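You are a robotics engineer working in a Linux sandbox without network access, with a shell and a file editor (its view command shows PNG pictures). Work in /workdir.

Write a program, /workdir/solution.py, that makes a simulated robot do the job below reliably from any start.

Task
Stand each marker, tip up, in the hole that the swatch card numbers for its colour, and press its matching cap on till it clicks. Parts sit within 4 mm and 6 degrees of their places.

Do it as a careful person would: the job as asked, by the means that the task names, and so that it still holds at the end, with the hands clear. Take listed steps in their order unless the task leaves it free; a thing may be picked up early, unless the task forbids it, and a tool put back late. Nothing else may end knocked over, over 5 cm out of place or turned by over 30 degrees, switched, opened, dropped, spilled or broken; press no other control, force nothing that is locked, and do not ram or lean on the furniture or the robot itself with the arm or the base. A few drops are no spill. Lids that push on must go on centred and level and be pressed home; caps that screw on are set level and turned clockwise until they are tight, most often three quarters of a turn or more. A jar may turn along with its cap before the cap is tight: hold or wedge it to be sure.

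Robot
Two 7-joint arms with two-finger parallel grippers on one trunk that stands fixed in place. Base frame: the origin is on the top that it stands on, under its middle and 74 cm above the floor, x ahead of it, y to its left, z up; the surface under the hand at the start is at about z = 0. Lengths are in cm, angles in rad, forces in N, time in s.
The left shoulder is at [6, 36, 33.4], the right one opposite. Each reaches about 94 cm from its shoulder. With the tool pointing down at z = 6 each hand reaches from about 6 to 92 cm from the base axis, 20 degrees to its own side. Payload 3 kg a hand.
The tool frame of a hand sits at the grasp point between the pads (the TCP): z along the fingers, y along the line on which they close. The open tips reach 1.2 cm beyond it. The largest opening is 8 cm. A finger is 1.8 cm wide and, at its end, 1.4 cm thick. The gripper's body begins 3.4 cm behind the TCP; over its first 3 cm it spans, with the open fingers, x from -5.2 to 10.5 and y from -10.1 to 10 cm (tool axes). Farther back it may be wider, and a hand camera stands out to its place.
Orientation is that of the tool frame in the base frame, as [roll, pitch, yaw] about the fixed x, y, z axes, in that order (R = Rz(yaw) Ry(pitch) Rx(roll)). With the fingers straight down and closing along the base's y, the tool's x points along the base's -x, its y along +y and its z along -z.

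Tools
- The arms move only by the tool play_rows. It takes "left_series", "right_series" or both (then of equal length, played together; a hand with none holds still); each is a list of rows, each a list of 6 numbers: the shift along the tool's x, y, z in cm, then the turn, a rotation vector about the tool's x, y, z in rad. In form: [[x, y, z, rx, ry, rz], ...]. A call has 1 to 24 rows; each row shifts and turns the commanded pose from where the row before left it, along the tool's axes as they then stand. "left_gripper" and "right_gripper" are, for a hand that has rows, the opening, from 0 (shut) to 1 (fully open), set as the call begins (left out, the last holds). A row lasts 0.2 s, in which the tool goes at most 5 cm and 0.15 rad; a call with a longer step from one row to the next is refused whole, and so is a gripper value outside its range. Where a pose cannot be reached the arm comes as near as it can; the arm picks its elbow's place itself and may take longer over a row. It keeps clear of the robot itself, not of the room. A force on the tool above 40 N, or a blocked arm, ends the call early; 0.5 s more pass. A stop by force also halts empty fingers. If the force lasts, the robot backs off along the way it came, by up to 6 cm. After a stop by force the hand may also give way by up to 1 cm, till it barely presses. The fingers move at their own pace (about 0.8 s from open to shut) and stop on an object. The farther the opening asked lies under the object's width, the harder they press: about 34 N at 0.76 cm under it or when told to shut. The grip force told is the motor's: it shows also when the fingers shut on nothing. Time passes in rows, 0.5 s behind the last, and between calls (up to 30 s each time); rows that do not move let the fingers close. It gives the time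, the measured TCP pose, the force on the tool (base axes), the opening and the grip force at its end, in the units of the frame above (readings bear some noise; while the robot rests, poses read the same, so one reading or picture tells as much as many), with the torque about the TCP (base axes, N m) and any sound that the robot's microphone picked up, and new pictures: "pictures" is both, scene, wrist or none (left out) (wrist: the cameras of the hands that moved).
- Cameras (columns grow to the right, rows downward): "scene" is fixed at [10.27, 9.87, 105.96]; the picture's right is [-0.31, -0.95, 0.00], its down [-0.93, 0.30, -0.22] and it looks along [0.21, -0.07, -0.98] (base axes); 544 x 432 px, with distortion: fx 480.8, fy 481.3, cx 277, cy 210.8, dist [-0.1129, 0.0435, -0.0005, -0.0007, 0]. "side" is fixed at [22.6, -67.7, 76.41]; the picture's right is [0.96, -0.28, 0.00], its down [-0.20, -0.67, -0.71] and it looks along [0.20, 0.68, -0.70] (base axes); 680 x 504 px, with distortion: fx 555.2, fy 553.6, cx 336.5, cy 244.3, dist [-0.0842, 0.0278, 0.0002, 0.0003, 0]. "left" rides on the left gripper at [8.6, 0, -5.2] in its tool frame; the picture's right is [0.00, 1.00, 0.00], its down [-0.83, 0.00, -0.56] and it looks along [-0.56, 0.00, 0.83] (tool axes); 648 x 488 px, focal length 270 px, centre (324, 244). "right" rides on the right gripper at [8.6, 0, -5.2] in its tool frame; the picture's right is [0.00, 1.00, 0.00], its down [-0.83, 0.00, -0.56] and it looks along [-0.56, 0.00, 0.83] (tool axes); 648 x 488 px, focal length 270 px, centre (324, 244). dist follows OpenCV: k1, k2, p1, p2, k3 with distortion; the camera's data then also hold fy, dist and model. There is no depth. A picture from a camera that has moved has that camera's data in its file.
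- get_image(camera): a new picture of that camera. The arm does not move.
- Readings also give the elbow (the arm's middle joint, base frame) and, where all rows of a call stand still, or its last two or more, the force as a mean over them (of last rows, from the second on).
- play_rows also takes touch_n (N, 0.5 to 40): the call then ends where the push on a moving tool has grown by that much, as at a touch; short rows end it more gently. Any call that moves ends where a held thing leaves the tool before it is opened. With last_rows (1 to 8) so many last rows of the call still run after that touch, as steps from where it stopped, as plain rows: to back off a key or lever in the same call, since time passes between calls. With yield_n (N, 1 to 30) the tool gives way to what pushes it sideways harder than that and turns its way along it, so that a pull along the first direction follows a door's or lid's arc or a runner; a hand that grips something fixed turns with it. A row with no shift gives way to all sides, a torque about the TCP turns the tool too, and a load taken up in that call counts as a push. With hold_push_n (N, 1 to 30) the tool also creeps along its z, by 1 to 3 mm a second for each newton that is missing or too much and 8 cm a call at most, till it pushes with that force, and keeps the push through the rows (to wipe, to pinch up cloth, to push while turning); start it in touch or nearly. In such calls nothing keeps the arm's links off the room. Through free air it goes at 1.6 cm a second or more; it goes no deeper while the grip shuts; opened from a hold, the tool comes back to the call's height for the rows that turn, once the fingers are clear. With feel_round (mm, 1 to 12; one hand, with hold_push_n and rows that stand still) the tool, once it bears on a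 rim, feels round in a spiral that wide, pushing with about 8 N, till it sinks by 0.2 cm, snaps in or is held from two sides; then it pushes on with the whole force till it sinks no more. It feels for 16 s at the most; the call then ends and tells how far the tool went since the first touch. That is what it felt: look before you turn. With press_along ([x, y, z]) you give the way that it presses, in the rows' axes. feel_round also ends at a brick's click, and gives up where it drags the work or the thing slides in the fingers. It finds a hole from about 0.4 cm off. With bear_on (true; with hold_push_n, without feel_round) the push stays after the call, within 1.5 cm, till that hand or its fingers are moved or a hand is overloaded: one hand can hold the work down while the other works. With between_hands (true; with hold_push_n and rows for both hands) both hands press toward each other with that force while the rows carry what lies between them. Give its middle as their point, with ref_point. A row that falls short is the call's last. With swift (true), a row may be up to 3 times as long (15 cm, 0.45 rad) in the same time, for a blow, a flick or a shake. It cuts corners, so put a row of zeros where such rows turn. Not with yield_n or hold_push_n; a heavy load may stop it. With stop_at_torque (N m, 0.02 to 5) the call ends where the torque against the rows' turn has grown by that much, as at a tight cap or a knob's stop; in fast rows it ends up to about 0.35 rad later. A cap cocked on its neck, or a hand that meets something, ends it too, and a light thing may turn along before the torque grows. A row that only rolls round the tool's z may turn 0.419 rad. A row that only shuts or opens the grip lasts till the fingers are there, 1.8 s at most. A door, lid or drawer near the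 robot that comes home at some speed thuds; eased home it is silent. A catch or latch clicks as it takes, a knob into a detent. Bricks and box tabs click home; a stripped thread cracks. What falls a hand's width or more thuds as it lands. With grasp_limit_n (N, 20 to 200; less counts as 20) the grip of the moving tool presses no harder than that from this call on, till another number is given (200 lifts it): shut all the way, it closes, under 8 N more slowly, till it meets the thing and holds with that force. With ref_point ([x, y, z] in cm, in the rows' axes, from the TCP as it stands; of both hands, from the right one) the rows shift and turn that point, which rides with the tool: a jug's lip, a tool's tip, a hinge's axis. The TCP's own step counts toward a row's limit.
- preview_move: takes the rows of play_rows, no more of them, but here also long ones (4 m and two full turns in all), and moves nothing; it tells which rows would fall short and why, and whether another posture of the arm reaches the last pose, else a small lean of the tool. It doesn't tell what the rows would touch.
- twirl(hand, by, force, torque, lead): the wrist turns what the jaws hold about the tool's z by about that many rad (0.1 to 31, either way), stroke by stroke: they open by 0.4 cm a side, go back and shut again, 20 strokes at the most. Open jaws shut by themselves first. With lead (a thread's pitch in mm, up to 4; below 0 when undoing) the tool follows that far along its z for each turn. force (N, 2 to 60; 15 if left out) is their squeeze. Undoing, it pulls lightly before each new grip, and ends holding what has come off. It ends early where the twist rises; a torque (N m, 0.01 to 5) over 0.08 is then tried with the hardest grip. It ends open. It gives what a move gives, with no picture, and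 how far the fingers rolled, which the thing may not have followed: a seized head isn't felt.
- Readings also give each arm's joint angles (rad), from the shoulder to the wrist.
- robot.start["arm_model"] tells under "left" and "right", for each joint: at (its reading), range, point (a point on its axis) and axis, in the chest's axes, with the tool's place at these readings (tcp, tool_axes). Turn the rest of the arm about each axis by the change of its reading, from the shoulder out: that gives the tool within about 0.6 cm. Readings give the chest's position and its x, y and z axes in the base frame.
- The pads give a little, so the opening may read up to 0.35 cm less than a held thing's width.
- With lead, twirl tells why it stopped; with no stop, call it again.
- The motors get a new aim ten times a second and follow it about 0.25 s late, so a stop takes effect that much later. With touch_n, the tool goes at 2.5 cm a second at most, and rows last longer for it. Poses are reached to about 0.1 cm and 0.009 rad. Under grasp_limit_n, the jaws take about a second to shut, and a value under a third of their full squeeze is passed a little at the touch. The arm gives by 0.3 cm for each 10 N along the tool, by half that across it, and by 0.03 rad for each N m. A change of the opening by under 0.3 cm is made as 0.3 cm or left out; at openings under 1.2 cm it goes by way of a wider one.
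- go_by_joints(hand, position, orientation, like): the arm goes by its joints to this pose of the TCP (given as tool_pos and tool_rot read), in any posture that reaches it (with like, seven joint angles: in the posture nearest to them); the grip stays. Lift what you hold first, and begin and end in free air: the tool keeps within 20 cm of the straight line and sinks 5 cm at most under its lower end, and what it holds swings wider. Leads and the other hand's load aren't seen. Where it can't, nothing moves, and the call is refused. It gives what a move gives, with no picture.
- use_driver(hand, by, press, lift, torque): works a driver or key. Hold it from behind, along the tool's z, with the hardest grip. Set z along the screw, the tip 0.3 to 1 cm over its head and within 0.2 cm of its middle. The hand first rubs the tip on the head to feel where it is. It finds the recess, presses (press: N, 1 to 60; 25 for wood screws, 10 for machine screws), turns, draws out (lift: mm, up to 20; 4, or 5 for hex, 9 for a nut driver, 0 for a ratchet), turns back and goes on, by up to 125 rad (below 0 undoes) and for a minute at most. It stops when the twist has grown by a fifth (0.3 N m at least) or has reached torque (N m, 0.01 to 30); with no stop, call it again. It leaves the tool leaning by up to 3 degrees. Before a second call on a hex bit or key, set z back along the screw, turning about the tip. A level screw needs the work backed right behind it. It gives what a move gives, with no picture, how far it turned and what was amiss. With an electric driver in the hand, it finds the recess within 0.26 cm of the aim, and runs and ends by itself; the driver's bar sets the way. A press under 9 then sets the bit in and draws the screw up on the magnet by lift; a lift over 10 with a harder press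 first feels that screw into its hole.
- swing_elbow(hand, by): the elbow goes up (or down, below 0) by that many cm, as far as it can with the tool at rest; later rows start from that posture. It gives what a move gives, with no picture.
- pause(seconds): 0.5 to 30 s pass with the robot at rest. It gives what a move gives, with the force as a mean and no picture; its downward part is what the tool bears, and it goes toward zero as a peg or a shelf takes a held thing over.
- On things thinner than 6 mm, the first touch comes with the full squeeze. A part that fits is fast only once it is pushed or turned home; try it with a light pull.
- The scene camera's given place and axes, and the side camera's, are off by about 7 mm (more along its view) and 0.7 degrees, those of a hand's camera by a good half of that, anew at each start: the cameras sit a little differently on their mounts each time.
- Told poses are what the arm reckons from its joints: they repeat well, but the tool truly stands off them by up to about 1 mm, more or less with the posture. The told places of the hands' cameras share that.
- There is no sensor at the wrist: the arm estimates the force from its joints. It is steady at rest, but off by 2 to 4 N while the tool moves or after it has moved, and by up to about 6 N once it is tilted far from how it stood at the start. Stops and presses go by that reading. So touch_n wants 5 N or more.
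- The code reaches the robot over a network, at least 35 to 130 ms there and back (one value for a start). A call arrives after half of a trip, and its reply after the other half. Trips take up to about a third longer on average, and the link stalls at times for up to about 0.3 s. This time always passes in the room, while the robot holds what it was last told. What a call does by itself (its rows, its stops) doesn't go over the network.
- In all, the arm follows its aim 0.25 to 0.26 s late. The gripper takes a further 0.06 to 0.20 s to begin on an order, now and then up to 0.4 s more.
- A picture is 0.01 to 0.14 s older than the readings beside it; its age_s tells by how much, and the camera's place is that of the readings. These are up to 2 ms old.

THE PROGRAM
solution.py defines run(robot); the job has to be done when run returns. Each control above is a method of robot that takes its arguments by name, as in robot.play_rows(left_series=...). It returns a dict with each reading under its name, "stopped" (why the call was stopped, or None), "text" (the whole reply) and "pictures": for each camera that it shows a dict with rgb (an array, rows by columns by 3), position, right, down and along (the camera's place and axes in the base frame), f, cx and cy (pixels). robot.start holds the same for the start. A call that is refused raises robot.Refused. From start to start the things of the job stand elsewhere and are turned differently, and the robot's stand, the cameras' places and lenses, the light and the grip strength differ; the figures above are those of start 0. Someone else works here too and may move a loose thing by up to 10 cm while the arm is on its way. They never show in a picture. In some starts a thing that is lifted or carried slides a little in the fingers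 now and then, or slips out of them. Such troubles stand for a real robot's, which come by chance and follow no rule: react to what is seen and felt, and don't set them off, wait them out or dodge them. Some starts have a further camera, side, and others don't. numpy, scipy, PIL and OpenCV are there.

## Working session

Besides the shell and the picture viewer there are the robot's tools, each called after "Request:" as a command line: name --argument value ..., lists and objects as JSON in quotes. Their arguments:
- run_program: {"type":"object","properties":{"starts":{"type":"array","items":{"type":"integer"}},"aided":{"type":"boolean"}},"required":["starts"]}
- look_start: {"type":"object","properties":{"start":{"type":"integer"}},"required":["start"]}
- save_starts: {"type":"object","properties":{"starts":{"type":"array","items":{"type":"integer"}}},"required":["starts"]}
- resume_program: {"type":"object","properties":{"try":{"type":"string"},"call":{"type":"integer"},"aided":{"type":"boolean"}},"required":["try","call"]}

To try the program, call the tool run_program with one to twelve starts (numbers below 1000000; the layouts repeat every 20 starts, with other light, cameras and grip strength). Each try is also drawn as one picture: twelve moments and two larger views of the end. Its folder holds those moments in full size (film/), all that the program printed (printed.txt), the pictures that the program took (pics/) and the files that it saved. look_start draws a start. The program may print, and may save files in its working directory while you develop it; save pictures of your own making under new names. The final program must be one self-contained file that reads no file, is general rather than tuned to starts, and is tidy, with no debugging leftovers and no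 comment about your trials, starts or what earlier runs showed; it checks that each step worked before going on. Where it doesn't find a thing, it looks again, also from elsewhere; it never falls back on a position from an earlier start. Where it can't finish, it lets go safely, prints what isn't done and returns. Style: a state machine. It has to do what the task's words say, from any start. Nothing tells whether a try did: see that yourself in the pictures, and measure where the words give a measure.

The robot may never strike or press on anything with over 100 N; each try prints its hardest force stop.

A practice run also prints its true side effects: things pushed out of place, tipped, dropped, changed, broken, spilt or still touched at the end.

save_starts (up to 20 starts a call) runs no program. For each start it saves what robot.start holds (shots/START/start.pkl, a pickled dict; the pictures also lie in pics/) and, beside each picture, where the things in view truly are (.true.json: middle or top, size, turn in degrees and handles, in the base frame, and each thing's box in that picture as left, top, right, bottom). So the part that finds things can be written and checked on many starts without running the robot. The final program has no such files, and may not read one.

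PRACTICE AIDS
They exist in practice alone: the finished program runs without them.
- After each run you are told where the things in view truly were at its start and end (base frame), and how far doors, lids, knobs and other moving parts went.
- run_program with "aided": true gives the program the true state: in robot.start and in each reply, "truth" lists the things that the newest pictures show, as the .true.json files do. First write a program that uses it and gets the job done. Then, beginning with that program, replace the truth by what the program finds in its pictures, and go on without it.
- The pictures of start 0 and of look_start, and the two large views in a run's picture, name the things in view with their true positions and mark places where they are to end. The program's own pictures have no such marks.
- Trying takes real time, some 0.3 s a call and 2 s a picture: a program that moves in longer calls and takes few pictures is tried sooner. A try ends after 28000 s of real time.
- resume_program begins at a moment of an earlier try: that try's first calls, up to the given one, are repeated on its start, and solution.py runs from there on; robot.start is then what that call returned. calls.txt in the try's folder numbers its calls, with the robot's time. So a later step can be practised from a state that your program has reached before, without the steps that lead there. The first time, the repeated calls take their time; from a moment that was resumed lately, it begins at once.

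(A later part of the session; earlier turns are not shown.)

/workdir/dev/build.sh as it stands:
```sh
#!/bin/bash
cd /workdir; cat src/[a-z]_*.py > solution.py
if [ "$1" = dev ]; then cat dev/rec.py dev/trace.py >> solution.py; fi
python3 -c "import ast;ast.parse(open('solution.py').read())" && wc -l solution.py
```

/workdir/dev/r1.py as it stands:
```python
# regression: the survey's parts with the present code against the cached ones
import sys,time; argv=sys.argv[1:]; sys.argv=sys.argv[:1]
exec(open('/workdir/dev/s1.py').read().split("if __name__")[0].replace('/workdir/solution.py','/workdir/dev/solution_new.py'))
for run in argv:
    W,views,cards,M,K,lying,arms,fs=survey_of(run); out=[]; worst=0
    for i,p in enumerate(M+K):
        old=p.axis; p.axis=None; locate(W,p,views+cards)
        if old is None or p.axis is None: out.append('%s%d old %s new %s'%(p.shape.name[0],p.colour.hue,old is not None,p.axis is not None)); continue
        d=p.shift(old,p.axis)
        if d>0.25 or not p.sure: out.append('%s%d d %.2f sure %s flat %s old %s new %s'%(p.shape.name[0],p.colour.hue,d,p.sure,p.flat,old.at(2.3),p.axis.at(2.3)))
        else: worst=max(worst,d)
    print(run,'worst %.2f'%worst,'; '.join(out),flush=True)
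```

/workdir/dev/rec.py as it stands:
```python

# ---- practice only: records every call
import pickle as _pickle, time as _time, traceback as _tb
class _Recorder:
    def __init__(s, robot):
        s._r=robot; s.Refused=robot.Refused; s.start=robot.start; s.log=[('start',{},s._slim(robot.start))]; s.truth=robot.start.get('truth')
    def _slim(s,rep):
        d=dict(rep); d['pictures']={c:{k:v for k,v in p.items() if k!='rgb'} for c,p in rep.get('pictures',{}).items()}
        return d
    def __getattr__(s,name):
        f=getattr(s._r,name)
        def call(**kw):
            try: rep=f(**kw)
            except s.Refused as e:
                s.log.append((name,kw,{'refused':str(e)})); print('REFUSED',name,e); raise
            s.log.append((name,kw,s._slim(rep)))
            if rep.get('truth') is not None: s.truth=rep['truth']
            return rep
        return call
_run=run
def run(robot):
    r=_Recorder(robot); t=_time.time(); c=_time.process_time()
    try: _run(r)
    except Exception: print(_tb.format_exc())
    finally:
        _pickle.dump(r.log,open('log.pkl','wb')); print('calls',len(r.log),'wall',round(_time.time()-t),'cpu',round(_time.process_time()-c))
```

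```bash
cd /workdir; dev/build.sh; cat dev/r1.txt; pgrep -fa r1.py; for r in 025_start147 025_start154 025_start122 025_start140 025_start5 025_start18; do echo "== $r"; grep -E "SETUP|FAULT (set|no)|SEARCH [a-z]+ ->|INTERRUPTED|PLAY FAILED|PICK [a-z]+ -> SEARCH|TAMP" runs/$r/trace.txt | grep -v "CHOOSE [a-z]* -> " | sed 's/  */ /g' | cut -c1-170; done
```

```text
2096 solution.py
013_start60 worst 0.07 m0 d 0.00 sure False flat True old [26.83 14.94  2.51] new [26.82 14.94  2.51]; m228 d 0.00 sure False flat True old [ 26.83 -15.94   2.51] new [ 26.83 -15.94   2.51]
013_start62 worst 0.06 m1 d 0.00 sure False flat True old [21.85 15.04  2.55] new [21.85 15.04  2.55]; m228 d 0.00 sure False flat True old [ 21.93 -15.9    2.55] new [ 21.93 -15.9    2.55]; c275 d 0.00 sure False flat True old [41.27  5.39  1.83] new [41.27  5.39  1.83]; c51 d 0.00 sure False flat True old [40.79 -5.06  1.83] new [40.8  -5.06  1.83]
013_start65 worst 0.04 m0 d 0.00 sure False flat True old [21.88 20.05  2.59] new [21.88 20.05  2.59]; m227 d 0.00 sure False flat True old [ 21.86 -10.89   2.58] new [ 21.86 -10.89   2.58]; c182 d 0.02 sure False flat True old [44.7   2.39  1.85] new [44.71  2.37  1.85]
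013_start67 worst 0.02 m1 d 0.00 sure False flat True old [26.85  5.05  2.53] new [26.85  5.05  2.53]; m227 d 0.00 sure False flat True old [ 26.83 -25.94   2.52] new [ 26.83 -25.94   2.52]
013_start68 worst 0.02 m1 d 0.00 sure False flat True old [21.87 14.98  2.54] new [21.87 14.98  2.54]; m228 d 0.00 sure False flat True old [ 21.88 -15.96   2.54] new [ 21.88 -15.96   2.54]; c275 d 0.00 sure False flat True old [43.14 -3.94  1.81] new [43.15 -3.94  1.81]
013_start69 worst 0.02 m1 d 0.00 sure False flat True old [21.97 14.99  2.5 ] new [21.97 14.99  2.5 ]; m227 d 0.00 sure False flat True old [ 21.96 -15.94   2.5 ] new [ 21.96 -15.94   2.5 ]; c339 d 0.00 sure False flat True old [41.45 -4.75  1.78] new [41.45 -4.75  1.78]
013_start71 worst 0.02 m0 d 0.00 sure False flat True old [26.85 15.02  2.52] new [26.85 15.02  2.52]; m227 d 0.00 sure False flat True old [ 26.83 -15.89   2.52] new [ 26.83 -15.89   2.52]; c275 d 0.00 sure False flat True old [47.11  0.58  1.8 ] new [47.11  0.58  1.8 ]
013_start73 worst 0.11 m0 d 0.00 sure False flat True old [21.79 10.04  2.47] new [21.79 10.04  2.47]; m228 d 0.00 sure False flat True old [ 21.87 -20.93   2.48] new [ 21.87 -20.93   2.48]; c274 d 0.05 sure False flat True old [ 44.15 -10.26   1.75] new [ 44.12 -10.25   1.75]
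013_start74 worst 0.07 m0 d 0.00 sure False flat True old [21.85 15.08  2.49] new [21.85 15.08  2.49]; m227 d 0.00 sure False flat True old [ 21.79 -15.92   2.49] new [ 21.79 -15.92   2.49]
013_start75 worst 0.05 m0 d 0.00 sure False flat True old [21.83 19.97  2.51] new [21.83 19.97  2.51]; m228 d 0.00 sure False flat True old [ 21.84 -10.96   2.51] new [ 21.84 -10.96   2.51]; c52 d 0.00 sure False flat True old [40.74  2.74  1.79] new [40.74  2.74  1.79]
013_start76 worst 0.01 m227 d 0.00 sure False flat True old [ 21.85 -15.99   2.48] new [ 21.85 -15.99   2.48]; c276 d 0.00 sure False flat True old [41.25  3.67  1.75] new [41.25  3.67  1.75]
013_start79 worst 0.04 m0 d 0.00 sure False flat True old [26.84  9.95  2.47] new [26.84  9.95  2.47]; m227 d 0.00 sure False flat True old [ 26.88 -21.01   2.47] new [ 26.88 -21.01   2.47]
015_start81 worst 0.00 m0 d 0.00 sure False flat True old [21.8  15.05  2.53] new [21.8  15.05  2.53]; m227 d 0.00 sure False flat True old [ 21.85 -15.93   2.52] new [ 21.85 -15.93   2.52]
015_start83 worst 0.00 m0 d 0.00 sure False flat True old [26.83 19.96  2.57] new [26.83 19.96  2.57]; m227 d 0.00 sure False flat True old [ 26.8  -11.01   2.57] new [ 26.8  -11.01   2.57]; c339 d 0.00 sure False flat True old [46.91  5.12  1.84] new [46.91  5.12  1.84]; c183 d 0.00 sure False flat True old [46.36  2.17  1.84] new [46.36  2.17  1.84]
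015_start84 worst 0.00 m0 d 0.00 sure False flat True old [21.82 14.99  2.55] new [21.82 14.99  2.55]; m227 d 0.00 sure False flat True old [ 21.84 -15.94   2.55] new [ 21.84 -15.94   2.55]; c276 d 0.00 sure False flat True old [39.5   2.88  1.83] new [39.5   2.88  1.83]; c182 d 0.00 sure False flat True old [42.79 -2.59  1.83] new [42.79 -2.59  1.83]
015_start86 worst 0.00 m0 d 0.00 sure False flat True old [21.83 14.97  2.5 ] new [21.83 14.97  2.5 ]; c338 d 0.00 sure False flat True old [41.71  1.74  1.78] new [41.71  1.74  1.78]
015_start87 worst 0.01 m0 d 0.00 sure False flat True old [26.82  5.03  2.53] new [26.82  5.03  2.53]; m227 d 0.00 sure False flat True old [ 26.8  -25.96   2.53] new [ 26.8  -25.96   2.53]; c276 d 0.00 sure False flat True old [ 45.42 -11.13   1.81] new [ 45.42 -11.13   1.81]
015_start89 worst 0.01 m227 d 0.00 sure False flat True old [ 21.86 -15.96   2.51] new [ 21.86 -15.96   2.51]
015_start90 worst 0.01 m0 d 0.00 sure False flat True old [21.8   4.97  2.52] new [21.8   4.97  2.52]; m227 d 0.00 sure False flat True old [ 21.79 -25.95   2.52] new [ 21.79 -25.95   2.52]; c275 d 0.00 sure False flat True old [ 41.96 -15.25   1.8 ] new [ 41.96 -15.25   1.8 ]
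015_start92 worst 0.00 m1 d 0.00 sure False flat True old [26.91 20.05  2.49] new [26.91 20.05  2.49]; m228 d 0.00 sure False flat True old [ 26.85 -10.92   2.48] new [ 26.85 -10.92   2.48]; c107 d 0.00 sure False flat True old [37.43 -7.64  1.76] new [37.43 -7.64  1.76]
015_start96 worst 0.01 m0 d 0.00 sure False flat True old [21.82 15.01  2.53] new [21.82 15.01  2.53]; m227 d 0.00 sure False flat True old [ 21.86 -15.93   2.53] new [ 21.86 -15.93   2.53]; c275 d 0.00 sure False flat True old [41.2   3.73  1.81] new [41.2   3.73  1.81]
015_start97 worst 0.01 m1 d 0.00 sure False flat True old [26.8  10.04  2.51] new [26.8  10.04  2.51]; m227 d 0.00 sure False flat True old [ 26.87 -20.92   2.5 ] new [ 26.87 -20.92   2.5 ]
015_start98 worst 0.00 m0 d 0.00 sure False flat True old [21.83 15.01  2.51] new [21.83 15.01  2.51]; m228 d 0.00 sure False flat True old [ 21.85 -15.93   2.51] new [ 21.85 -15.93   2.51]; c0 old True new False; c276 d 0.00 sure False flat True old [43.37  5.17  1.79] new [43.37  5.17  1.79]; c51 d 0.00 sure False flat True old [42.65 -2.34  1.79] new [42.65 -2.34  1.79]; c183 d 0.00 sure False flat True old [44.48 -6.95  1.78] new [44.48 -6.95  1.78]
015_start99 worst 0.02 m0 d 0.00 sure False flat True old [26.85 10.02  2.55] new [26.85 10.02  2.55]; m227 d 0.00 sure False flat True old [ 26.84 -20.9    2.54] new [ 26.84 -20.9    2.54]
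017_start97 worst 0.03 m1 d 0.00 sure False flat True old [26.79 10.07  2.52] new [26.79 10.07  2.52]; m227 d 0.00 sure False flat True old [ 26.88 -20.96   2.51] new [ 26.88 -20.96   2.51]
018_start92 worst 0.00 m1 d 0.00 sure False flat True old [26.91 20.05  2.48] new [26.91 20.05  2.48]; m228 d 0.00 sure False flat True old [ 26.85 -10.91   2.47] new [ 26.85 -10.91   2.47]; c107 d 0.00 sure False flat True old [37.43 -7.65  1.75] new [37.43 -7.65  1.75]
019_start100 worst 0.00 m1 d 0.00 sure False flat True old [26.85 14.96  2.48] new [26.85 14.96  2.48]; m227 d 0.00 sure False flat True old [ 26.84 -15.99   2.49] new [ 26.84 -15.99   2.49]
019_start101 worst 0.01 m0 d 0.00 sure False flat True old [21.86 14.95  2.53] new [21.86 14.95  2.53]; m228 d 0.00 sure False flat True old [ 21.85 -15.97   2.53] new [ 21.85 -15.97   2.53]; c338 d 0.00 sure False flat True old [46.95  0.5   1.81] new [46.95  0.5   1.81]
019_start102 worst 0.00 m0 d 0.00 sure False flat True old [21.85 15.02  2.53] new [21.85 15.02  2.53]; m227 d 0.00 sure False flat True old [ 21.92 -15.91   2.52] new [ 21.92 -15.91   2.52]; c275 d 0.00 sure False flat True old [41.24  5.4   1.81] new [41.24  5.4   1.81]; c51 d 0.00 sure False flat True old [40.8  -5.06  1.81] new [40.8  -5.06  1.81]
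019_start105 worst 0.00 m1 d 0.00 sure False flat True old [21.88 20.03  2.5 ] new [21.88 20.03  2.5 ]; m228 d 0.00 sure False flat True old [ 21.9  -10.94   2.5 ] new [ 21.9  -10.94   2.5 ]; c183 d 0.00 sure False flat True old [44.78  2.33  1.77] new [44.78  2.34  1.77]
019_start107 worst 0.02 m1 d 0.00 sure False flat True old [26.86  5.04  2.53] new [26.86  5.04  2.53]; m227 d 0.00 sure False flat True old [ 26.85 -25.94   2.53] new [ 26.85 -25.94   2.53]; c276 d 0.00 sure False flat True old [ 45.48 -11.14   1.81] new [ 45.48 -11.14   1.81]
019_start108 worst 0.00 m1 d 0.00 sure False flat True old [21.8  15.02  2.53] new [21.8  15.02  2.53]; m228 d 0.00 sure False flat True old [ 21.89 -15.91   2.53] new [ 21.89 -15.91   2.53]
019_start110 worst 0.01 m1 d 0.00 sure False flat True old [21.86  4.93  2.5 ] new [21.86  4.93  2.5 ]; m227 d 0.00 sure False flat True old [ 21.87 -25.99   2.5 ] new [ 21.87 -25.99   2.5 ]; c278 d 0.00 sure False flat True old [ 42.04 -15.27   1.77] new [ 42.04 -15.27   1.77]
019_start111 worst 0.00 m0 d 0.00 sure False flat True old [26.81 15.    2.49] new [26.81 15.    2.49]; m228 d 0.00 sure False flat True old [ 26.83 -15.95   2.49] new [ 26.83 -15.95   2.49]; c275 d 0.00 sure False flat True old [47.08  0.58  1.77] new [47.09  0.58  1.77]
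019_start113 worst 0.01 m0 d 0.00 sure False flat True old [21.9  10.03  2.59] new [21.9  10.03  2.59]; m227 d 0.00 sure False flat True old [ 21.9  -20.93   2.58] new [ 21.9  -20.93   2.58]
019_start114 worst 0.00 m0 d 0.00 sure False flat True old [21.89 15.03  2.53] new [21.89 15.03  2.53]; m227 d 0.00 sure False flat True old [ 21.84 -15.95   2.53] new [ 21.84 -15.95   2.53]
019_start115 worst 0.02 m0 d 0.00 sure False flat True old [21.76 20.02  2.53] new [21.76 20.02  2.53]; m227 d 0.00 sure False flat True old [ 21.83 -10.94   2.53] new [ 21.83 -10.94   2.53]; c276 old False new True; c51 d 0.00 sure False flat True old [40.68  2.83  1.81] new [40.68  2.83  1.81]
019_start118 worst 0.00 m228 d 0.00 sure False flat True old [ 21.85 -15.93   2.49] new [ 21.85 -15.93   2.49]; c0 old False new False; c275 d 0.00 sure False flat True old [43.36  5.2   1.77] new [43.36  5.2   1.77]; c51 d 0.00 sure False flat True old [42.64 -2.33  1.77] new [42.64 -2.33  1.77]; c183 d 0.00 sure False flat True old [44.47 -6.9   1.76] new [44.47 -6.91  1.76]
020_start112 worst 0.01 m1 d 0.00 sure False flat True old [26.85 19.99  2.51] new [26.85 19.99  2.51]; m228 d 0.00 sure False flat True old [ 26.85 -10.94   2.51] new [ 26.85 -10.94   2.51]; c1 d 0.00 sure False flat True old [42.81  1.83  1.78] new [42.81  1.83  1.78]
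021_start122 worst 0.00 m1 d 0.00 sure False flat True old [21.88 15.    2.51] new [21.88 15.    2.51]; m227 d 0.00 sure False flat True old [ 21.84 -15.98   2.51] new [ 21.84 -15.98   2.51]; c275 d 0.00 sure False flat True old [41.22  5.27  1.78] new [41.22  5.27  1.78]; c51 d 0.00 sure False flat True old [40.75 -5.16  1.78] new [40.75 -5.16  1.78]
023_start140 worst 0.00 m0 d 0.00 sure False flat True old [26.9  15.02  2.5 ] new [26.9  15.02  2.5 ]; m227 d 0.00 sure False flat True old [ 26.87 -15.9    2.49] new [ 26.87 -15.9    2.49]
023_start147 worst 0.14 m0 d 0.00 sure False flat True old [26.82  4.95  2.55] new [26.82  4.95  2.55]; m227 d 0.00 sure False flat True old [ 26.8  -26.     2.55] new [ 26.8  -26.     2.55]; c275 d 0.00 sure False flat True old [ 45.44 -11.22   1.83] new [ 45.44 -11.22   1.83]
023_start154 worst 0.01 m0 d 0.01 sure False flat True old [21.85 15.03  2.5 ] new [21.85 15.03  2.5 ]; m228 d 0.00 sure False flat True old [ 21.85 -15.97   2.5 ] new [ 21.85 -15.97   2.5 ]
023_start159 worst 0.00 m227 d 0.00 sure False flat True old [ 26.87 -20.91   2.54] new [ 26.87 -20.91   2.54]
023_start172 worst 0.00 m0 d 0.00 sure False flat True old [26.82 20.05  2.55] new [26.82 20.05  2.55]; m227 d 0.00 sure False flat True old [ 26.87 -10.87   2.54] new [ 26.87 -10.87   2.54]; c108 d 0.00 sure False flat True old [37.43 -7.59  1.82] new [37.43 -7.59  1.82]
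== 025_start147
 60 79 SETUP {}
 71 126 SEARCH mred -> CHOOSE sure True flat True at [31.65 4.95 2.54] err [ 0.05 -0.05 0.04] tilt 90/90 cpu 6
 88 155 SEARCH mblue -> CHOOSE sure True flat True at [ 31.6 -26.02 2.54] err [ 0. -0.02 0.04] tilt 90/90 cpu 6
 268 484 PICK cpink -> SEARCH w 2.51 cpu 0
 273 491 SEARCH cpink -> CHOOSE sure True flat True at [ 46.24 -41.27 1.82] err [-0.06 0.03 0.02] tilt 90/90 cpu 2
== 025_start154
 70 86 SETUP {}
 82 135 SEARCH mred -> CHOOSE sure True flat True at [26.68 15.05 2.5 ] err [ 0.08 0.05 -0. ] tilt 90/90 cpu 7
 97 165 SEARCH mblue -> CHOOSE sure True flat True at [ 26.71 -15.94 2.5 ] err [ 0.11 0.06 -0. ] tilt 90/90 cpu 5
 269 465 PICK cpink -> SEARCH w 2.50 cpu 0
 281 486 SEARCH cpink -> CHOOSE sure True flat True at [ 42.62 -14.28 1.78] err [ 0.02 0.02 -0.02] tilt 90/90 cpu 2
== 025_start122
 72 92 SETUP {'cviolet': 1, 'cteal': -1, 'corange': 0, 'cyellow': 0}
 84 141 SEARCH mred -> CHOOSE sure True flat True at [26.75 14.99 2.5 ] err [ 0.15 -0.01 0. ] tilt 90/90 cpu 8
 99 172 SEARCH mblue -> CHOOSE sure True flat True at [ 26.68 -16.01 2.5 ] err [-0.02 -0.01 0. ] tilt 90/90 cpu 6
 220 393 SEARCH cviolet -> CHOOSE sure True flat True at [38.39 -3.43 1.78] err [ 0.09 -0.03 -0.02] tilt 90/90 cpu 2
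 503 896 FAULT set cyellow 0 [ 48.36 -11.18 2.58] [ 21.14 -10.69 -2.7 ]
 510 910 SEARCH cyellow -> CHOOSE sure True flat True at [ 48.31 -11.32 0.68] err [-0.09 0.08 -0.02] tilt 90/90 cpu 2
== 025_start140
 60 80 SETUP {'cpink': -1, 'cteal': 1, 'cred': 0, 'cblue': 0}
 69 126 SEARCH mred -> CHOOSE sure True flat True at [31.72 15.05 2.52] err [0.12 0.05 0.02] tilt 90/90 cpu 5
 83 152 SEARCH mblue -> CHOOSE sure True flat True at [ 31.69 -16.01 2.52] err [ 0.09 -0.01 0.02] tilt 90/90 cpu 4
 239 421 SEARCH cpink -> CHOOSE sure True flat True at [44.7 -9.92 1.79] err [-0. -0.02 -0.01] tilt 90/90 cpu 2
 297 518 PICK cred -> SEARCH w 5.64 cpu 0
 306 529 SEARCH cred -> CHOOSE sure True flat True at [43.91 4.53 1.79] err [ 0.11 0.03 -0.01] tilt 90/90 cpu 2
 321 559 FAULT set cred 0 [53.39 2.91 2.59] [21.15 3.39 -2.7 ]
 326 568 SEARCH cred -> CHOOSE sure True flat False at [53.16 3.64 1.42] err [-0.34 -0.06 0.72] tilt 72/90 cpu 2
 331 577 SEARCH cred -> CHOOSE sure True flat True at [53.47 3.73 0.69] err [-0.03 0.03 -0.01] tilt 90/90 cpu 1
 355 622 SEARCH cred -> CHOOSE sure True flat True at [44.04 6.16 1.79] err [ 0.04 0.06 -0.01] tilt 90/90 cpu 1
 362 632 PICK cred -> SEARCH w 2.57 cpu 0
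 367 640 SEARCH cred -> CHOOSE sure True flat True at [44.07 6.15 1.79] err [ 0.07 0.05 -0.01] tilt 90/90 cpu 1
 553 969 FAULT set cteal 1 [43. 9.8 1.09] [10.76 10.27 -4.2 ]
 566 989 SEARCH cteal -> CHOOSE sure True flat False at [43.13 9.76 3.39] err [ 0.13 0.06 -0.01] tilt 0/0 cpu 2
 659 1160 FAULT set cblue 0 [53.37 18.44 2.59] [21.13 18.92 -2.7 ]
 664 1170 SEARCH cblue -> CHOOSE sure True flat True at [53.35 18.99 0.69] err [ 0.05 -0.01 -0.01] tilt 90/90 cpu 1
== 025_start5
 68 92 SETUP {'cred': -1, 'cyellow': 1, 'cpink': 0, 'cgreen': 0}
 78 139 SEARCH mred -> CHOOSE sure True flat True at [26.77 19.92 2.47] err [ 0.17 -0.08 -0.03] tilt 90/90 cpu 6
 92 167 SEARCH mblue -> CHOOSE sure True flat True at [ 26.63 -11.01 2.47] err [ 0.03 -0.01 -0.03] tilt 90/90 cpu 4
 332 593 FAULT set cpink 0 [48.37 18.34 2.55] [21.18 13.9 -2.7 ]
 342 611 SEARCH cpink -> CHOOSE sure True flat True at [48.3 17.99 0.65] err [ 0. -0.11 -0.05] tilt 90/90 cpu 2
 512 933 FAULT set cgreen 0 [48.33 0.25 2.55] [21.14 -4.19 -2.7 ]
 526 957 SEARCH cgreen -> CHOOSE sure True flat True at [48.24 -0.25 0.65] err [ 0.04 -0.05 -0.05] tilt 90/90 cpu 2
 630 1153 FAULT set cyellow 1 [ 35.9 -21.75 1.05] [ 8.71 -26.19 -4.2 ]
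 637 1162 SEARCH cyellow -> CHOOSE sure True flat False at [ 35.82 -21.78 3.36] err [-0.08 0.02 -0.04] tilt 0/0 cpu 2
== 025_start18
 69 88 SETUP {'corange': 1, 'cyellow': -1, 'cviolet': 0, 'cteal': 0}
 81 137 SEARCH mred -> CHOOSE sure True flat True at [26.59 15.12 2.55] err [-0.01 0.12 0.05] tilt 90/90 cpu 10
 96 170 SEARCH mblue -> CHOOSE sure True flat True at [ 26.79 -15.97 2.55] err [0.19 0.03 0.05] tilt 90/90 cpu 7
 109 196 SEARCH cred -> CHOOSE sure True flat False at [35.37 34.34 1.48] err [-0.13 0.04 -0.02] tilt 70/114 cpu 1
 229 412 FAULT set cviolet 0 [48.32 0.61 2.63] [21.14 1.12 -2.7 ]
 235 422 SEARCH cviolet -> CHOOSE sure True flat True at [49.03 2.27 0.73] err [-0.17 0.07 0.03] tilt 90/90 cpu 2
 645 1135 FAULT set cteal 0 [48.29 6.18 2.63] [21.11 6.69 -2.7 ]
 653 1148 SEARCH cteal -> CHOOSE sure True flat True at [48.28 5.23 0.73] err [-0.12 0.03 0.03] tilt 90/90 cpu 1
 694 1216 PICK cteal -> SEARCH w 5.21 cpu 0
 700 1227 SEARCH cteal -> CHOOSE sure True flat True at [48.22 5.25 0.73] err [-0.18 0.05 0.03] tilt 90/90 cpu 1
 707 1238 PICK cteal -> SEARCH w 5.81 cpu 0
 712 1245 SEARCH cteal -> CHOOSE sure True flat True at [48.19 5.24 0.73] err [-0.21 0.04 0.03] tilt 90/90 cpu 1
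```

```bash
cd /workdir && dev/build.sh && cmp solution.py dev/solution_new.py; wc -l solution.py; python3 -m py_compile solution.py && echo ok; grep -n -i -E "debug|trial|start [0-9]|run 0|earlier run|truth|open\(|imwrite|pickle|TODO" solution.py | head -20
```

```text
2096 solution.py
2096 solution.py
ok
718:            trial = moved(x)
719:            misses = [((view.project(trial.at(stations) + offsets) - found) * normals).sum(axis=1) + biases @ extra
721:            doubts = [(trial.at(station) @ way - value) / tolerance for station, way, value, tolerance in beliefs]
```

Request:
run_program --starts '[167,174,178,160,161,163,166,169,171,173]'

```text
start 167: the program ran to its end; ended at 983 s after 551 calls; force stops 0; side effects: none; picture: runs/026_start167/film.png
truly, at the start (base frame, cm): broad marker middle [31.6, 9.5, 2.5], turned 90.0 degrees; broad marker middle [31.7, -26.0, 2.5], turned 90.0 degrees; broad marker middle [31.7, -35.0, 2.5], turned 90.0 degrees; broad marker middle [31.6, 18.5, 2.5], turned 90.0 degrees; broad marker middle [31.7, -30.5, 2.5], turned 90.0 degrees; broad marker middle [31.6, 5.0, 2.5], turned 90.0 degrees; broad marker middle [31.7, -39.5, 2.5], turned 90.0 degrees; broad marker middle [31.6, 14.0, 2.5], turned 90.0 degrees; marker cap middle [51.8, -12.1, 1.8], turned 20.0 degrees; marker cap middle [51.6, 20.2, 1.8], turned -38.0 degrees; marker cap middle [50.4, 1.8, 1.8], turned 2.0 degrees; marker cap middle [53.6, -43.7, 1.4], turned -62.0 degrees; marker cap middle [46.7, 2.1, 1.8], turned 92.0 degrees; marker cap middle [42.1, -16.5, 1.8], turned 126.0 degrees; marker cap middle [47.7, -37.4, 1.8], turned -62.0 degrees; marker cap middle [45.5, -11.2, 1.8], turned -96.0 degrees
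truly, at the end (base frame, cm): broad marker middle [34.6, -3.3, 8.9], turned -90.0 degrees; broad marker middle [34.6, -8.0, 8.9], turned -90.0 degrees; broad marker middle [34.8, -12.9, 8.9], turned -88.0 degrees; broad marker middle [34.7, -17.7, 8.9], turned -90.0 degrees; broad marker middle [29.6, -3.2, 8.9], turned -90.0 degrees; broad marker middle [29.7, -8.2, 8.9], turned -90.0 degrees; broad marker middle [29.7, -12.9, 8.9], turned -90.0 degrees; broad marker middle [29.8, -17.7, 8.9], turned -90.0 degrees; marker cap middle [34.6, -3.3, 14.8], turned 16.0 degrees; marker cap middle [34.6, -8.0, 14.8], turned 15.0 degrees; marker cap middle [34.8, -12.9, 14.8], turned 14.0 degrees; marker cap middle [34.7, -17.7, 14.8], turned 96.0 degrees; marker cap middle [29.6, -3.2, 14.8], turned 16.0 degrees; marker cap middle [29.7, -8.2, 14.8], turned 15.0 degrees; marker cap middle [29.7, -12.9, 14.8], turned 15.0 degrees; marker cap middle [29.8, -17.7, 14.8], turned 14.0 degrees

start 174: the program ran to its end; ended at 997 s after 591 calls; force stops 0; side effects: none; picture: runs/026_start174/film.png
truly, at the start (base frame, cm): broad marker middle [26.6, 19.5, 2.5], turned 90.0 degrees; broad marker middle [26.6, -16.0, 2.5], turned 90.0 degrees; broad marker middle [26.6, -25.0, 2.5], turned 90.0 degrees; broad marker middle [26.6, 28.5, 2.5], turned 90.0 degrees; broad marker middle [26.6, -20.5, 2.5], turned 90.0 degrees; broad marker middle [26.6, 15.0, 2.5], turned 90.0 degrees; broad marker middle [26.6, -29.5, 2.5], turned 90.0 degrees; broad marker middle [26.6, 24.0, 2.5], turned 90.0 degrees; marker cap middle [46.3, -18.2, 1.8], turned -124.0 degrees; marker cap middle [41.2, 16.9, 1.8], turned -178.0 degrees; marker cap middle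 [44.6, 38.2, 0.7], turned 43.0 degrees; marker cap middle [43.3, -10.0, 1.8], turned -172.0 degrees; marker cap middle [38.5, 6.0, 1.8], turned -143.0 degrees; marker cap middle [37.2, 17.2, 1.8], turned 52.0 degrees; marker cap middle [45.6, -13.8, 1.8], turned 102.0 degrees; marker cap middle [42.0, -24.7, 1.8], turned -69.0 degrees
truly, at the end (base frame, cm): broad marker middle [29.7, 6.7, 8.9], turned -89.0 degrees; broad marker middle [29.8, 1.9, 8.9], turned -80.0 degrees; broad marker middle [29.7, -2.9, 8.9], turned -90.0 degrees; broad marker middle [29.7, -7.8, 8.9], turned -103.0 degrees; broad marker middle [24.7, 6.7, 8.9], turned -119.0 degrees; broad marker middle [24.7, 1.9, 8.9], turned -91.0 degrees; broad marker middle [24.7, -3.0, 8.9], turned -95.0 degrees; broad marker middle [24.7, -7.8, 8.9], turned -90.0 degrees; marker cap middle [29.7, 6.7, 14.8], turned 14.0 degrees; marker cap middle [29.8, 1.9, 14.8], turned 37.0 degrees; marker cap middle [29.7, -2.9, 14.8], turned -16.0 degrees; marker cap middle [29.7, -7.8, 14.8], turned 15.0 degrees; marker cap middle [24.7, 6.7, 14.8], turned 15.0 degrees; marker cap middle [24.7, 1.9, 14.8], turned 15.0 degrees; marker cap middle [24.7, -3.0, 14.8], turned 15.0 degrees; marker cap middle [24.7, -7.8, 14.8], turned 15.0 degrees

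start 178: the program ran to its end; ended at 952 s after 565 calls; force stops 0; side effects: none; picture: runs/026_start178/film.png
truly, at the start (base frame, cm): broad marker middle [26.6, 19.5, 2.5], turned 90.0 degrees; broad marker middle [26.6, -16.0, 2.5], turned 90.0 degrees; broad marker middle [26.6, -25.0, 2.5], turned 90.0 degrees; broad marker middle [26.6, 28.5, 2.5], turned 90.0 degrees; broad marker middle [26.6, -20.5, 2.5], turned 90.0 degrees; broad marker middle [26.6, 15.0, 2.5], turned 90.0 degrees; broad marker middle [26.6, -29.5, 2.5], turned 90.0 degrees; broad marker middle [26.6, 24.0, 2.5], turned 90.0 degrees; marker cap middle [44.5, -7.0, 1.8], turned 170.0 degrees; marker cap middle [34.8, 2.0, 1.8], turned 36.0 degrees; marker cap middle [29.7, 31.9, 1.8], turned -162.0 degrees; marker cap middle [42.6, -2.4, 1.8], turned -166.0 degrees; marker cap middle [44.9, 27.5, 1.8], turned 167.0 degrees; marker cap middle [35.5, 34.3, 1.5], turned 120.0 degrees; marker cap middle [46.1, -20.8, 1.8], turned 103.0 degrees; marker cap middle [43.4, 5.1, 1.8], turned 164.0 degrees
truly, at the end (base frame, cm): broad marker middle [29.6, 6.7, 8.9], turned -90.0 degrees; broad marker middle [29.7, 1.9, 8.9], turned -90.0 degrees; broad marker middle [29.6, -2.9, 8.9], turned -90.0 degrees; broad marker middle [29.7, -7.7, 8.9], turned -90.0 degrees; broad marker middle [24.7, 6.7, 8.9], turned -90.0 degrees; broad marker middle [24.6, 1.9, 8.9], turned -90.0 degrees; broad marker middle [24.7, -2.9, 8.9], turned -90.0 degrees; broad marker middle [24.7, -7.7, 8.9], turned -90.0 degrees; marker cap middle [29.6, 6.7, 14.8], turned 15.0 degrees; marker cap middle [29.7, 1.9, 14.8], turned -17.0 degrees; marker cap middle [29.6, -2.9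, 14.8], turned 15.0 degrees; marker cap middle [29.7, -7.7, 14.8], turned 15.0 degrees; marker cap middle [24.7, 6.7, 14.8], turned 15.0 degrees; marker cap middle [24.6, 1.9, 14.8], turned -15.0 degrees; marker cap middle [24.7, -2.9, 14.8], turned 15.0 degrees; marker cap middle [24.7, -7.7, 14.8], turned 18.0 degrees

start 160: the program ran to its end; ended at 936 s after 550 calls; force stops 0; side effects: none; picture: runs/026_start160/film.png
truly, at the start (base frame, cm): broad marker middle [31.6, 19.5, 2.5], turned 90.0 degrees; broad marker middle [31.6, -16.0, 2.5], turned 90.0 degrees; broad marker middle [31.6, -25.0, 2.5], turned 90.0 degrees; broad marker middle [31.6, 28.5, 2.5], turned 90.0 degrees; broad marker middle [31.6, -20.5, 2.5], turned 90.0 degrees; broad marker middle [31.6, 15.0, 2.5], turned 90.0 degrees; broad marker middle [31.6, -29.5, 2.5], turned 90.0 degrees; broad marker middle [31.6, 24.0, 2.5], turned 90.0 degrees; marker cap middle [46.7, -17.5, 1.8], turned -137.0 degrees; marker cap middle [47.3, 21.6, 1.8], turned -18.0 degrees; marker cap middle [43.4, -6.5, 1.8], turned -23.0 degrees; marker cap middle [47.4, -21.7, 1.8], turned -142.0 degrees; marker cap middle [42.4, 23.1, 1.8], turned -170.0 degrees; marker cap middle [43.6, 13.2, 1.8], turned 52.0 degrees; marker cap middle [47.6, -27.9, 1.8], turned -85.0 degrees; marker cap middle [46.5, -30.9, 1.8], turned 71.0 degrees
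truly, at the end (base frame, cm): broad marker middle [34.6, 6.6, 8.9], turned -90.0 degrees; broad marker middle [34.7, 2.0, 8.9], turned -90.0 degrees; broad marker middle [34.8, -2.9, 8.9], turned -90.0 degrees; broad marker middle [34.6, -7.8, 8.9], turned -90.0 degrees; broad marker middle [29.7, 6.8, 8.9], turned -90.0 degrees; broad marker middle [29.7, 1.9, 8.9], turned -90.0 degrees; broad marker middle [29.8, -2.9, 8.9], turned -90.0 degrees; broad marker middle [29.7, -7.7, 8.9], turned -90.0 degrees; marker cap middle [34.6, 6.6, 14.8], turned 15.0 degrees; marker cap middle [34.7, 2.0, 14.8], turned 15.0 degrees; marker cap middle [34.8, -2.9, 14.8], turned 13.0 degrees; marker cap middle [34.6, -7.8, 14.8], turned 15.0 degrees; marker cap middle [29.7, 6.8, 14.8], turned 16.0 degrees; marker cap middle [29.7, 1.9, 14.8], turned 15.0 degrees; marker cap middle [29.8, -2.9, 14.8], turned 15.0 degrees; marker cap middle [29.7, -7.7, 14.8], turned 16.0 degrees

start 161: the program ran to its end; ended at 1194 s after 649 calls; force stops 0; side effects: none; picture: runs/026_start161/film.png
truly, at the start (base frame, cm): broad marker middle [26.6, 19.5, 2.5], turned 90.0 degrees; broad marker middle [26.6, -16.0, 2.5], turned 90.0 degrees; broad marker middle [26.6, -25.0, 2.5], turned 90.0 degrees; broad marker middle [26.6, 28.5, 2.5], turned 90.0 degrees; broad marker middle [26.6, -20.5, 2.5], turned 90.0 degrees; broad marker middle [26.6, 15.0, 2.5], turned 90.0 degrees; broad marker middle [26.6, -29.5, 2.5], turned 90.0 degrees; broad marker middle [26.6, 24.0, 2.5], turned 90.0 degrees; marker cap middle [40.5, -15.1, 1.8], turned -142.0 degrees; marker cap middle [52.8, 30.4, 0.7], turned 173.0 degrees; marker cap middle [38.4, -11.7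, 1.8], turned 82.0 degrees; marker cap middle [45.5, -11.1, 1.8], turned -27.0 degrees; marker cap middle [43.6, 32.6, 1.8], turned 123.0 degrees; marker cap middle [43.0, 14.0, 1.8], turned -68.0 degrees; marker cap middle [47.0, 0.5, 1.8], turned -3.0 degrees; marker cap middle [42.0, -11.2, 1.8], turned 2.0 degrees
truly, at the end (base frame, cm): broad marker middle [29.7, 6.6, 8.9], turned -90.0 degrees; broad marker middle [29.6, 1.9, 8.9], turned -89.0 degrees; broad marker middle [29.7, -3.0, 8.9], turned -90.0 degrees; broad marker middle [29.8, -7.7, 8.9], turned -89.0 degrees; broad marker middle [24.8, 6.7, 8.9], turned -90.0 degrees; broad marker middle [24.8, 1.9, 8.9], turned -90.0 degrees; broad marker middle [24.7, -3.0, 8.9], turned -90.0 degrees; broad marker middle [24.7, -7.7, 8.9], turned -90.0 degrees; marker cap middle [29.7, 6.6, 14.8], turned -16.0 degrees; marker cap middle [29.6, 1.9, 14.8], turned -139.0 degrees; marker cap middle [29.7, -3.0, 14.8], turned -15.0 degrees; marker cap middle [29.8, -7.7, 14.8], turned 39.0 degrees; marker cap middle [24.8, 6.7, 14.8], turned 16.0 degrees; marker cap middle [24.8, 1.9, 14.8], turned 21.0 degrees; marker cap middle [24.7, -3.0, 14.8], turned 15.0 degrees; marker cap middle [24.7, -7.7, 14.8], turned 16.0 degrees

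start 163: the program ran to its end; ended at 1040 s after 586 calls; force stops 0; side effects: none; picture: runs/026_start163/film.png
truly, at the start (base frame, cm): broad marker middle [31.6, 24.5, 2.5], turned 90.0 degrees; broad marker middle [31.6, -11.0, 2.5], turned 90.0 degrees; broad marker middle [31.6, -20.0, 2.5], turned 90.0 degrees; broad marker middle [31.6, 33.5, 2.5], turned 90.0 degrees; broad marker middle [31.6, -15.5, 2.5], turned 90.0 degrees; broad marker middle [31.6, 20.0, 2.5], turned 90.0 degrees; broad marker middle [31.6, -24.5, 2.5], turned 90.0 degrees; broad marker middle [31.6, 29.0, 2.5], turned 90.0 degrees; marker cap middle [46.4, 2.2, 1.8], turned 30.0 degrees; marker cap middle [41.8, 31.2, 1.8], turned 11.0 degrees; marker cap middle [49.5, 37.9, 1.8], turned 156.0 degrees; marker cap middle [51.4, -20.2, 1.8], turned 160.0 degrees; marker cap middle [39.2, 5.9, 1.8], turned 25.0 degrees; marker cap middle [35.5, 41.8, 0.7], turned -105.0 degrees; marker cap middle [46.9, 5.2, 1.8], turned -89.0 degrees; marker cap middle [47.4, -16.1, 1.8], turned -37.0 degrees
truly, at the end (base frame, cm): broad marker middle [34.7, 11.7, 8.9], turned -90.0 degrees; broad marker middle [34.7, 7.0, 8.9], turned -90.0 degrees; broad marker middle [34.7, 2.2, 8.9], turned -90.0 degrees; broad marker middle [34.7, -2.7, 8.9], turned -90.0 degrees; broad marker middle [29.8, 11.7, 8.9], turned -90.0 degrees; broad marker middle [29.8, 6.9, 8.9], turned -88.0 degrees; broad marker middle [29.7, 2.1, 8.9], turned -91.0 degrees; broad marker middle [29.7, -2.8, 8.9], turned -90.0 degrees; marker cap middle [34.7, 11.7, 14.8], turned -39.0 degrees; marker cap middle [34.7, 7.0, 14.8], turned 22.0 degrees; marker cap middle [34.7, 2.1,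 14.8], turned 15.0 degrees; marker cap middle [34.7, -2.7, 14.8], turned 21.0 degrees; marker cap middle [29.8, 11.7, 14.8], turned 9.0 degrees; marker cap middle [29.8, 6.9, 14.8], turned -105.0 degrees; marker cap middle [29.7, 2.1, 14.8], turned 15.0 degrees; marker cap middle [29.7, -2.8, 14.8], turned 15.0 degrees

start 166: the program ran to its end; ended at 1131 s after 637 calls; force stops 0; side effects: none; picture: runs/026_start166/film.png
truly, at the start (base frame, cm): broad marker middle [26.6, 19.5, 2.5], turned 90.0 degrees; broad marker middle [26.6, -16.0, 2.5], turned 90.0 degrees; broad marker middle [26.6, -25.0, 2.5], turned 90.0 degrees; broad marker middle [26.6, 28.5, 2.5], turned 90.0 degrees; broad marker middle [26.6, -20.5, 2.5], turned 90.0 degrees; broad marker middle [26.6, 15.0, 2.5], turned 90.0 degrees; broad marker middle [26.6, -29.5, 2.5], turned 90.0 degrees; broad marker middle [26.6, 24.0, 2.5], turned 90.0 degrees; marker cap middle [44.9, -31.3, 1.8], turned 39.0 degrees; marker cap middle [45.7, 32.8, 1.8], turned 74.0 degrees; marker cap middle [37.7, -2.1, 1.8], turned 99.0 degrees; marker cap middle [39.6, -23.9, 1.8], turned 66.0 degrees; marker cap middle [35.9, 31.3, 1.8], turned 140.0 degrees; marker cap middle [44.7, 29.5, 1.8], turned 6.0 degrees; marker cap middle [41.7, 1.8, 1.8], turned 142.0 degrees; marker cap middle [44.7, -10.1, 1.8], turned -167.0 degrees
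truly, at the end (base frame, cm): broad marker middle [29.6, 6.6, 8.9], turned -90.0 degrees; broad marker middle [29.7, 1.9, 8.9], turned -91.0 degrees; broad marker middle [29.8, -3.0, 8.9], turned -90.0 degrees; broad marker middle [29.6, -7.7, 8.9], turned -90.0 degrees; broad marker middle [24.7, 6.8, 8.9], turned -90.0 degrees; broad marker middle [24.7, 2.0, 8.9], turned -90.0 degrees; broad marker middle [24.7, -2.9, 8.9], turned -90.0 degrees; broad marker middle [24.7, -7.7, 8.9], turned -90.0 degrees; marker cap middle [29.7, 6.7, 14.8], turned 15.0 degrees; marker cap middle [29.7, 1.9, 14.8], turned 15.0 degrees; marker cap middle [29.8, -3.0, 14.8], turned 16.0 degrees; marker cap middle [29.6, -7.7, 14.8], turned -94.0 degrees; marker cap middle [24.7, 6.8, 14.8], turned 14.0 degrees; marker cap middle [24.7, 2.0, 14.8], turned 15.0 degrees; marker cap middle [24.7, -2.9, 14.8], turned 15.0 degrees; marker cap middle [24.7, -7.7, 14.8], turned 15.0 degrees

start 169: the program ran to its end; ended at 1208 s after 682 calls; force stops 1, the hardest at 40 N; side effects: none; picture: runs/026_start169/film.png
truly, at the start (base frame, cm): broad marker middle [26.6, 19.5, 2.5], turned 90.0 degrees; broad marker middle [26.7, -16.0, 2.5], turned 90.0 degrees; broad marker middle [26.7, -25.0, 2.5], turned 90.0 degrees; broad marker middle [26.6, 28.5, 2.5], turned 90.0 degrees; broad marker middle [26.7, -20.5, 2.5], turned 90.0 degrees; broad marker middle [26.6, 15.0, 2.5], turned 90.0 degrees; broad marker middle [26.7, -29.5, 2.5], turned 90.0 degrees; broad marker middle [26.6, 24.0, 2.5], turned 90.0 degrees; marker cap middle [46.8, 6.2, 1.8], turned 27.0 degrees; marker cap middle [46.4, 15.8, 1.8], turned 177.0 degrees; marker cap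 middle [42.5, 22.6, 1.8], turned 77.0 degrees; marker cap middle [45.0, -29.6, 1.8], turned 71.0 degrees; marker cap middle [43.3, 18.3, 1.8], turned -136.0 degrees; marker cap middle [48.0, 30.7, 1.6], turned -3.0 degrees; marker cap middle [41.3, -4.8, 1.8], turned -86.0 degrees; marker cap middle [45.9, -0.3, 1.8], turned -124.0 degrees
truly, at the end (base frame, cm): broad marker middle [29.7, 6.8, 8.9], turned -90.0 degrees; broad marker middle [29.7, 1.9, 8.9], turned -90.0 degrees; broad marker middle [29.8, -2.8, 8.9], turned -90.0 degrees; broad marker middle [29.7, -7.7, 8.9], turned -90.0 degrees; broad marker middle [24.8, 6.8, 8.9], turned -91.0 degrees; broad marker middle [24.7, 2.0, 8.9], turned -90.0 degrees; broad marker middle [24.8, -2.9, 8.9], turned -90.0 degrees; broad marker middle [24.7, -7.7, 8.9], turned -90.0 degrees; marker cap middle [29.7, 6.8, 14.8], turned 15.0 degrees; marker cap middle [29.7, 1.9, 14.8], turned 20.0 degrees; marker cap middle [29.8, -2.8, 14.8], turned 14.0 degrees; marker cap middle [29.7, -7.7, 14.8], turned 15.0 degrees; marker cap middle [24.8, 6.8, 14.8], turned -21.0 degrees; marker cap middle [24.7, 2.0, 14.8], turned 23.0 degrees; marker cap middle [24.8, -2.9, 14.8], turned 15.0 degrees; marker cap middle [24.7, -7.7, 14.8], turned 15.0 degrees

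start 171: the program ran to its end; ended at 1053 s after 601 calls; force stops 0; side effects: none; picture: runs/026_start171/film.png
truly, at the start (base frame, cm): broad marker middle [31.6, 19.5, 2.5], turned 90.0 degrees; broad marker middle [31.6, -16.0, 2.5], turned 90.0 degrees; broad marker middle [31.6, -25.0, 2.5], turned 90.0 degrees; broad marker middle [31.6, 28.5, 2.5], turned 90.0 degrees; broad marker middle [31.6, -20.5, 2.5], turned 90.0 degrees; broad marker middle [31.6, 15.0, 2.5], turned 90.0 degrees; broad marker middle [31.6, -29.5, 2.5], turned 90.0 degrees; broad marker middle [31.6, 24.0, 2.5], turned 90.0 degrees; marker cap middle [50.3, -10.8, 1.8], turned -22.0 degrees; marker cap middle [49.8, 19.4, 1.8], turned 96.0 degrees; marker cap middle [47.3, 21.9, 1.8], turned -89.0 degrees; marker cap middle [49.0, -29.9, 1.8], turned 131.0 degrees; marker cap middle [49.4, 26.5, 1.8], turned -138.0 degrees; marker cap middle [41.3, 32.0, 1.8], turned 158.0 degrees; marker cap middle [51.6, -6.8, 1.8], turned -83.0 degrees; marker cap middle [47.2, 0.5, 1.8], turned -75.0 degrees
truly, at the end (base frame, cm): broad marker middle [34.7, 6.6, 8.9], turned -91.0 degrees; broad marker middle [34.8, 2.0, 8.9], turned -90.0 degrees; broad marker middle [34.7, -2.9, 8.9], turned -90.0 degrees; broad marker middle [34.6, -7.7, 8.9], turned -90.0 degrees; broad marker middle [29.8, 6.7, 8.9], turned -90.0 degrees; broad marker middle [29.7, 1.9, 8.9], turned -91.0 degrees; broad marker middle [29.8, -2.9, 8.9], turned -90.0 degrees; broad marker middle [29.7, -7.7, 8.9], turned -90.0 degrees; marker cap middle [34.7, 6.6, 14.8], turned 14.0 degrees; marker cap middle [34.8, 2.0, 14.8], turned 16.0 degrees; marker cap middle [34.7, -2.9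, 14.8], turned 32.0 degrees; marker cap middle [34.6, -7.7, 14.8], turned 15.0 degrees; marker cap middle [29.8, 6.7, 14.8], turned 15.0 degrees; marker cap middle [29.7, 1.9, 14.8], turned 15.0 degrees; marker cap middle [29.8, -2.9, 14.8], turned 21.0 degrees; marker cap middle [29.7, -7.7, 14.8], turned 14.0 degrees

start 173: the program ran to its end; ended at 1218 s after 668 calls; force stops 0; side effects: none; picture: runs/026_start173/film.png
truly, at the start (base frame, cm): broad marker middle [26.6, 14.5, 2.5], turned 90.0 degrees; broad marker middle [26.6, -21.0, 2.5], turned 90.0 degrees; broad marker middle [26.6, -30.0, 2.5], turned 90.0 degrees; broad marker middle [26.6, 23.5, 2.5], turned 90.0 degrees; broad marker middle [26.6, -25.5, 2.5], turned 90.0 degrees; broad marker middle [26.6, 10.0, 2.5], turned 90.0 degrees; broad marker middle [26.6, -34.5, 2.5], turned 90.0 degrees; broad marker middle [26.6, 19.0, 2.5], turned 90.0 degrees; marker cap middle [40.2, -36.1, 1.8], turned -77.0 degrees; marker cap middle [40.4, 10.1, 1.8], turned -3.0 degrees; marker cap middle [43.4, 15.5, 1.8], turned -178.0 degrees; marker cap middle [46.3, -6.0, 1.8], turned 169.0 degrees; marker cap middle [30.5, 27.9, 1.8], turned -5.0 degrees; marker cap middle [37.2, -12.4, 1.8], turned -107.0 degrees; marker cap middle [41.8, 2.3, 1.8], turned 170.0 degrees; marker cap middle [44.2, -10.4, 1.8], turned -75.0 degrees
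truly, at the end (base frame, cm): broad marker middle [29.7, 1.6, 8.9], turned -90.0 degrees; broad marker middle [29.8, -3.1, 8.9], turned -89.0 degrees; broad marker middle [29.6, -7.8, 8.9], turned -90.0 degrees; broad marker middle [29.7, -12.7, 8.9], turned -90.0 degrees; broad marker middle [24.7, 1.8, 8.9], turned -80.0 degrees; broad marker middle [24.6, -3.1, 8.9], turned -73.0 degrees; broad marker middle [24.7, -7.9, 8.9], turned -90.0 degrees; broad marker middle [24.8, -12.8, 8.9], turned -90.0 degrees; marker cap middle [29.7, 1.6, 14.8], turned 15.0 degrees; marker cap middle [29.8, -3.1, 14.8], turned -13.0 degrees; marker cap middle [29.6, -7.9, 14.8], turned 15.0 degrees; marker cap middle [29.7, -12.7, 14.8], turned 135.0 degrees; marker cap middle [24.7, 1.8, 14.8], turned 15.0 degrees; marker cap middle [24.6, -3.1, 14.8], turned 15.0 degrees; marker cap middle [24.7, -7.9, 14.8], turned 15.0 degrees; marker cap middle [24.8, -12.8, 14.8], turned 15.0 degrees
```

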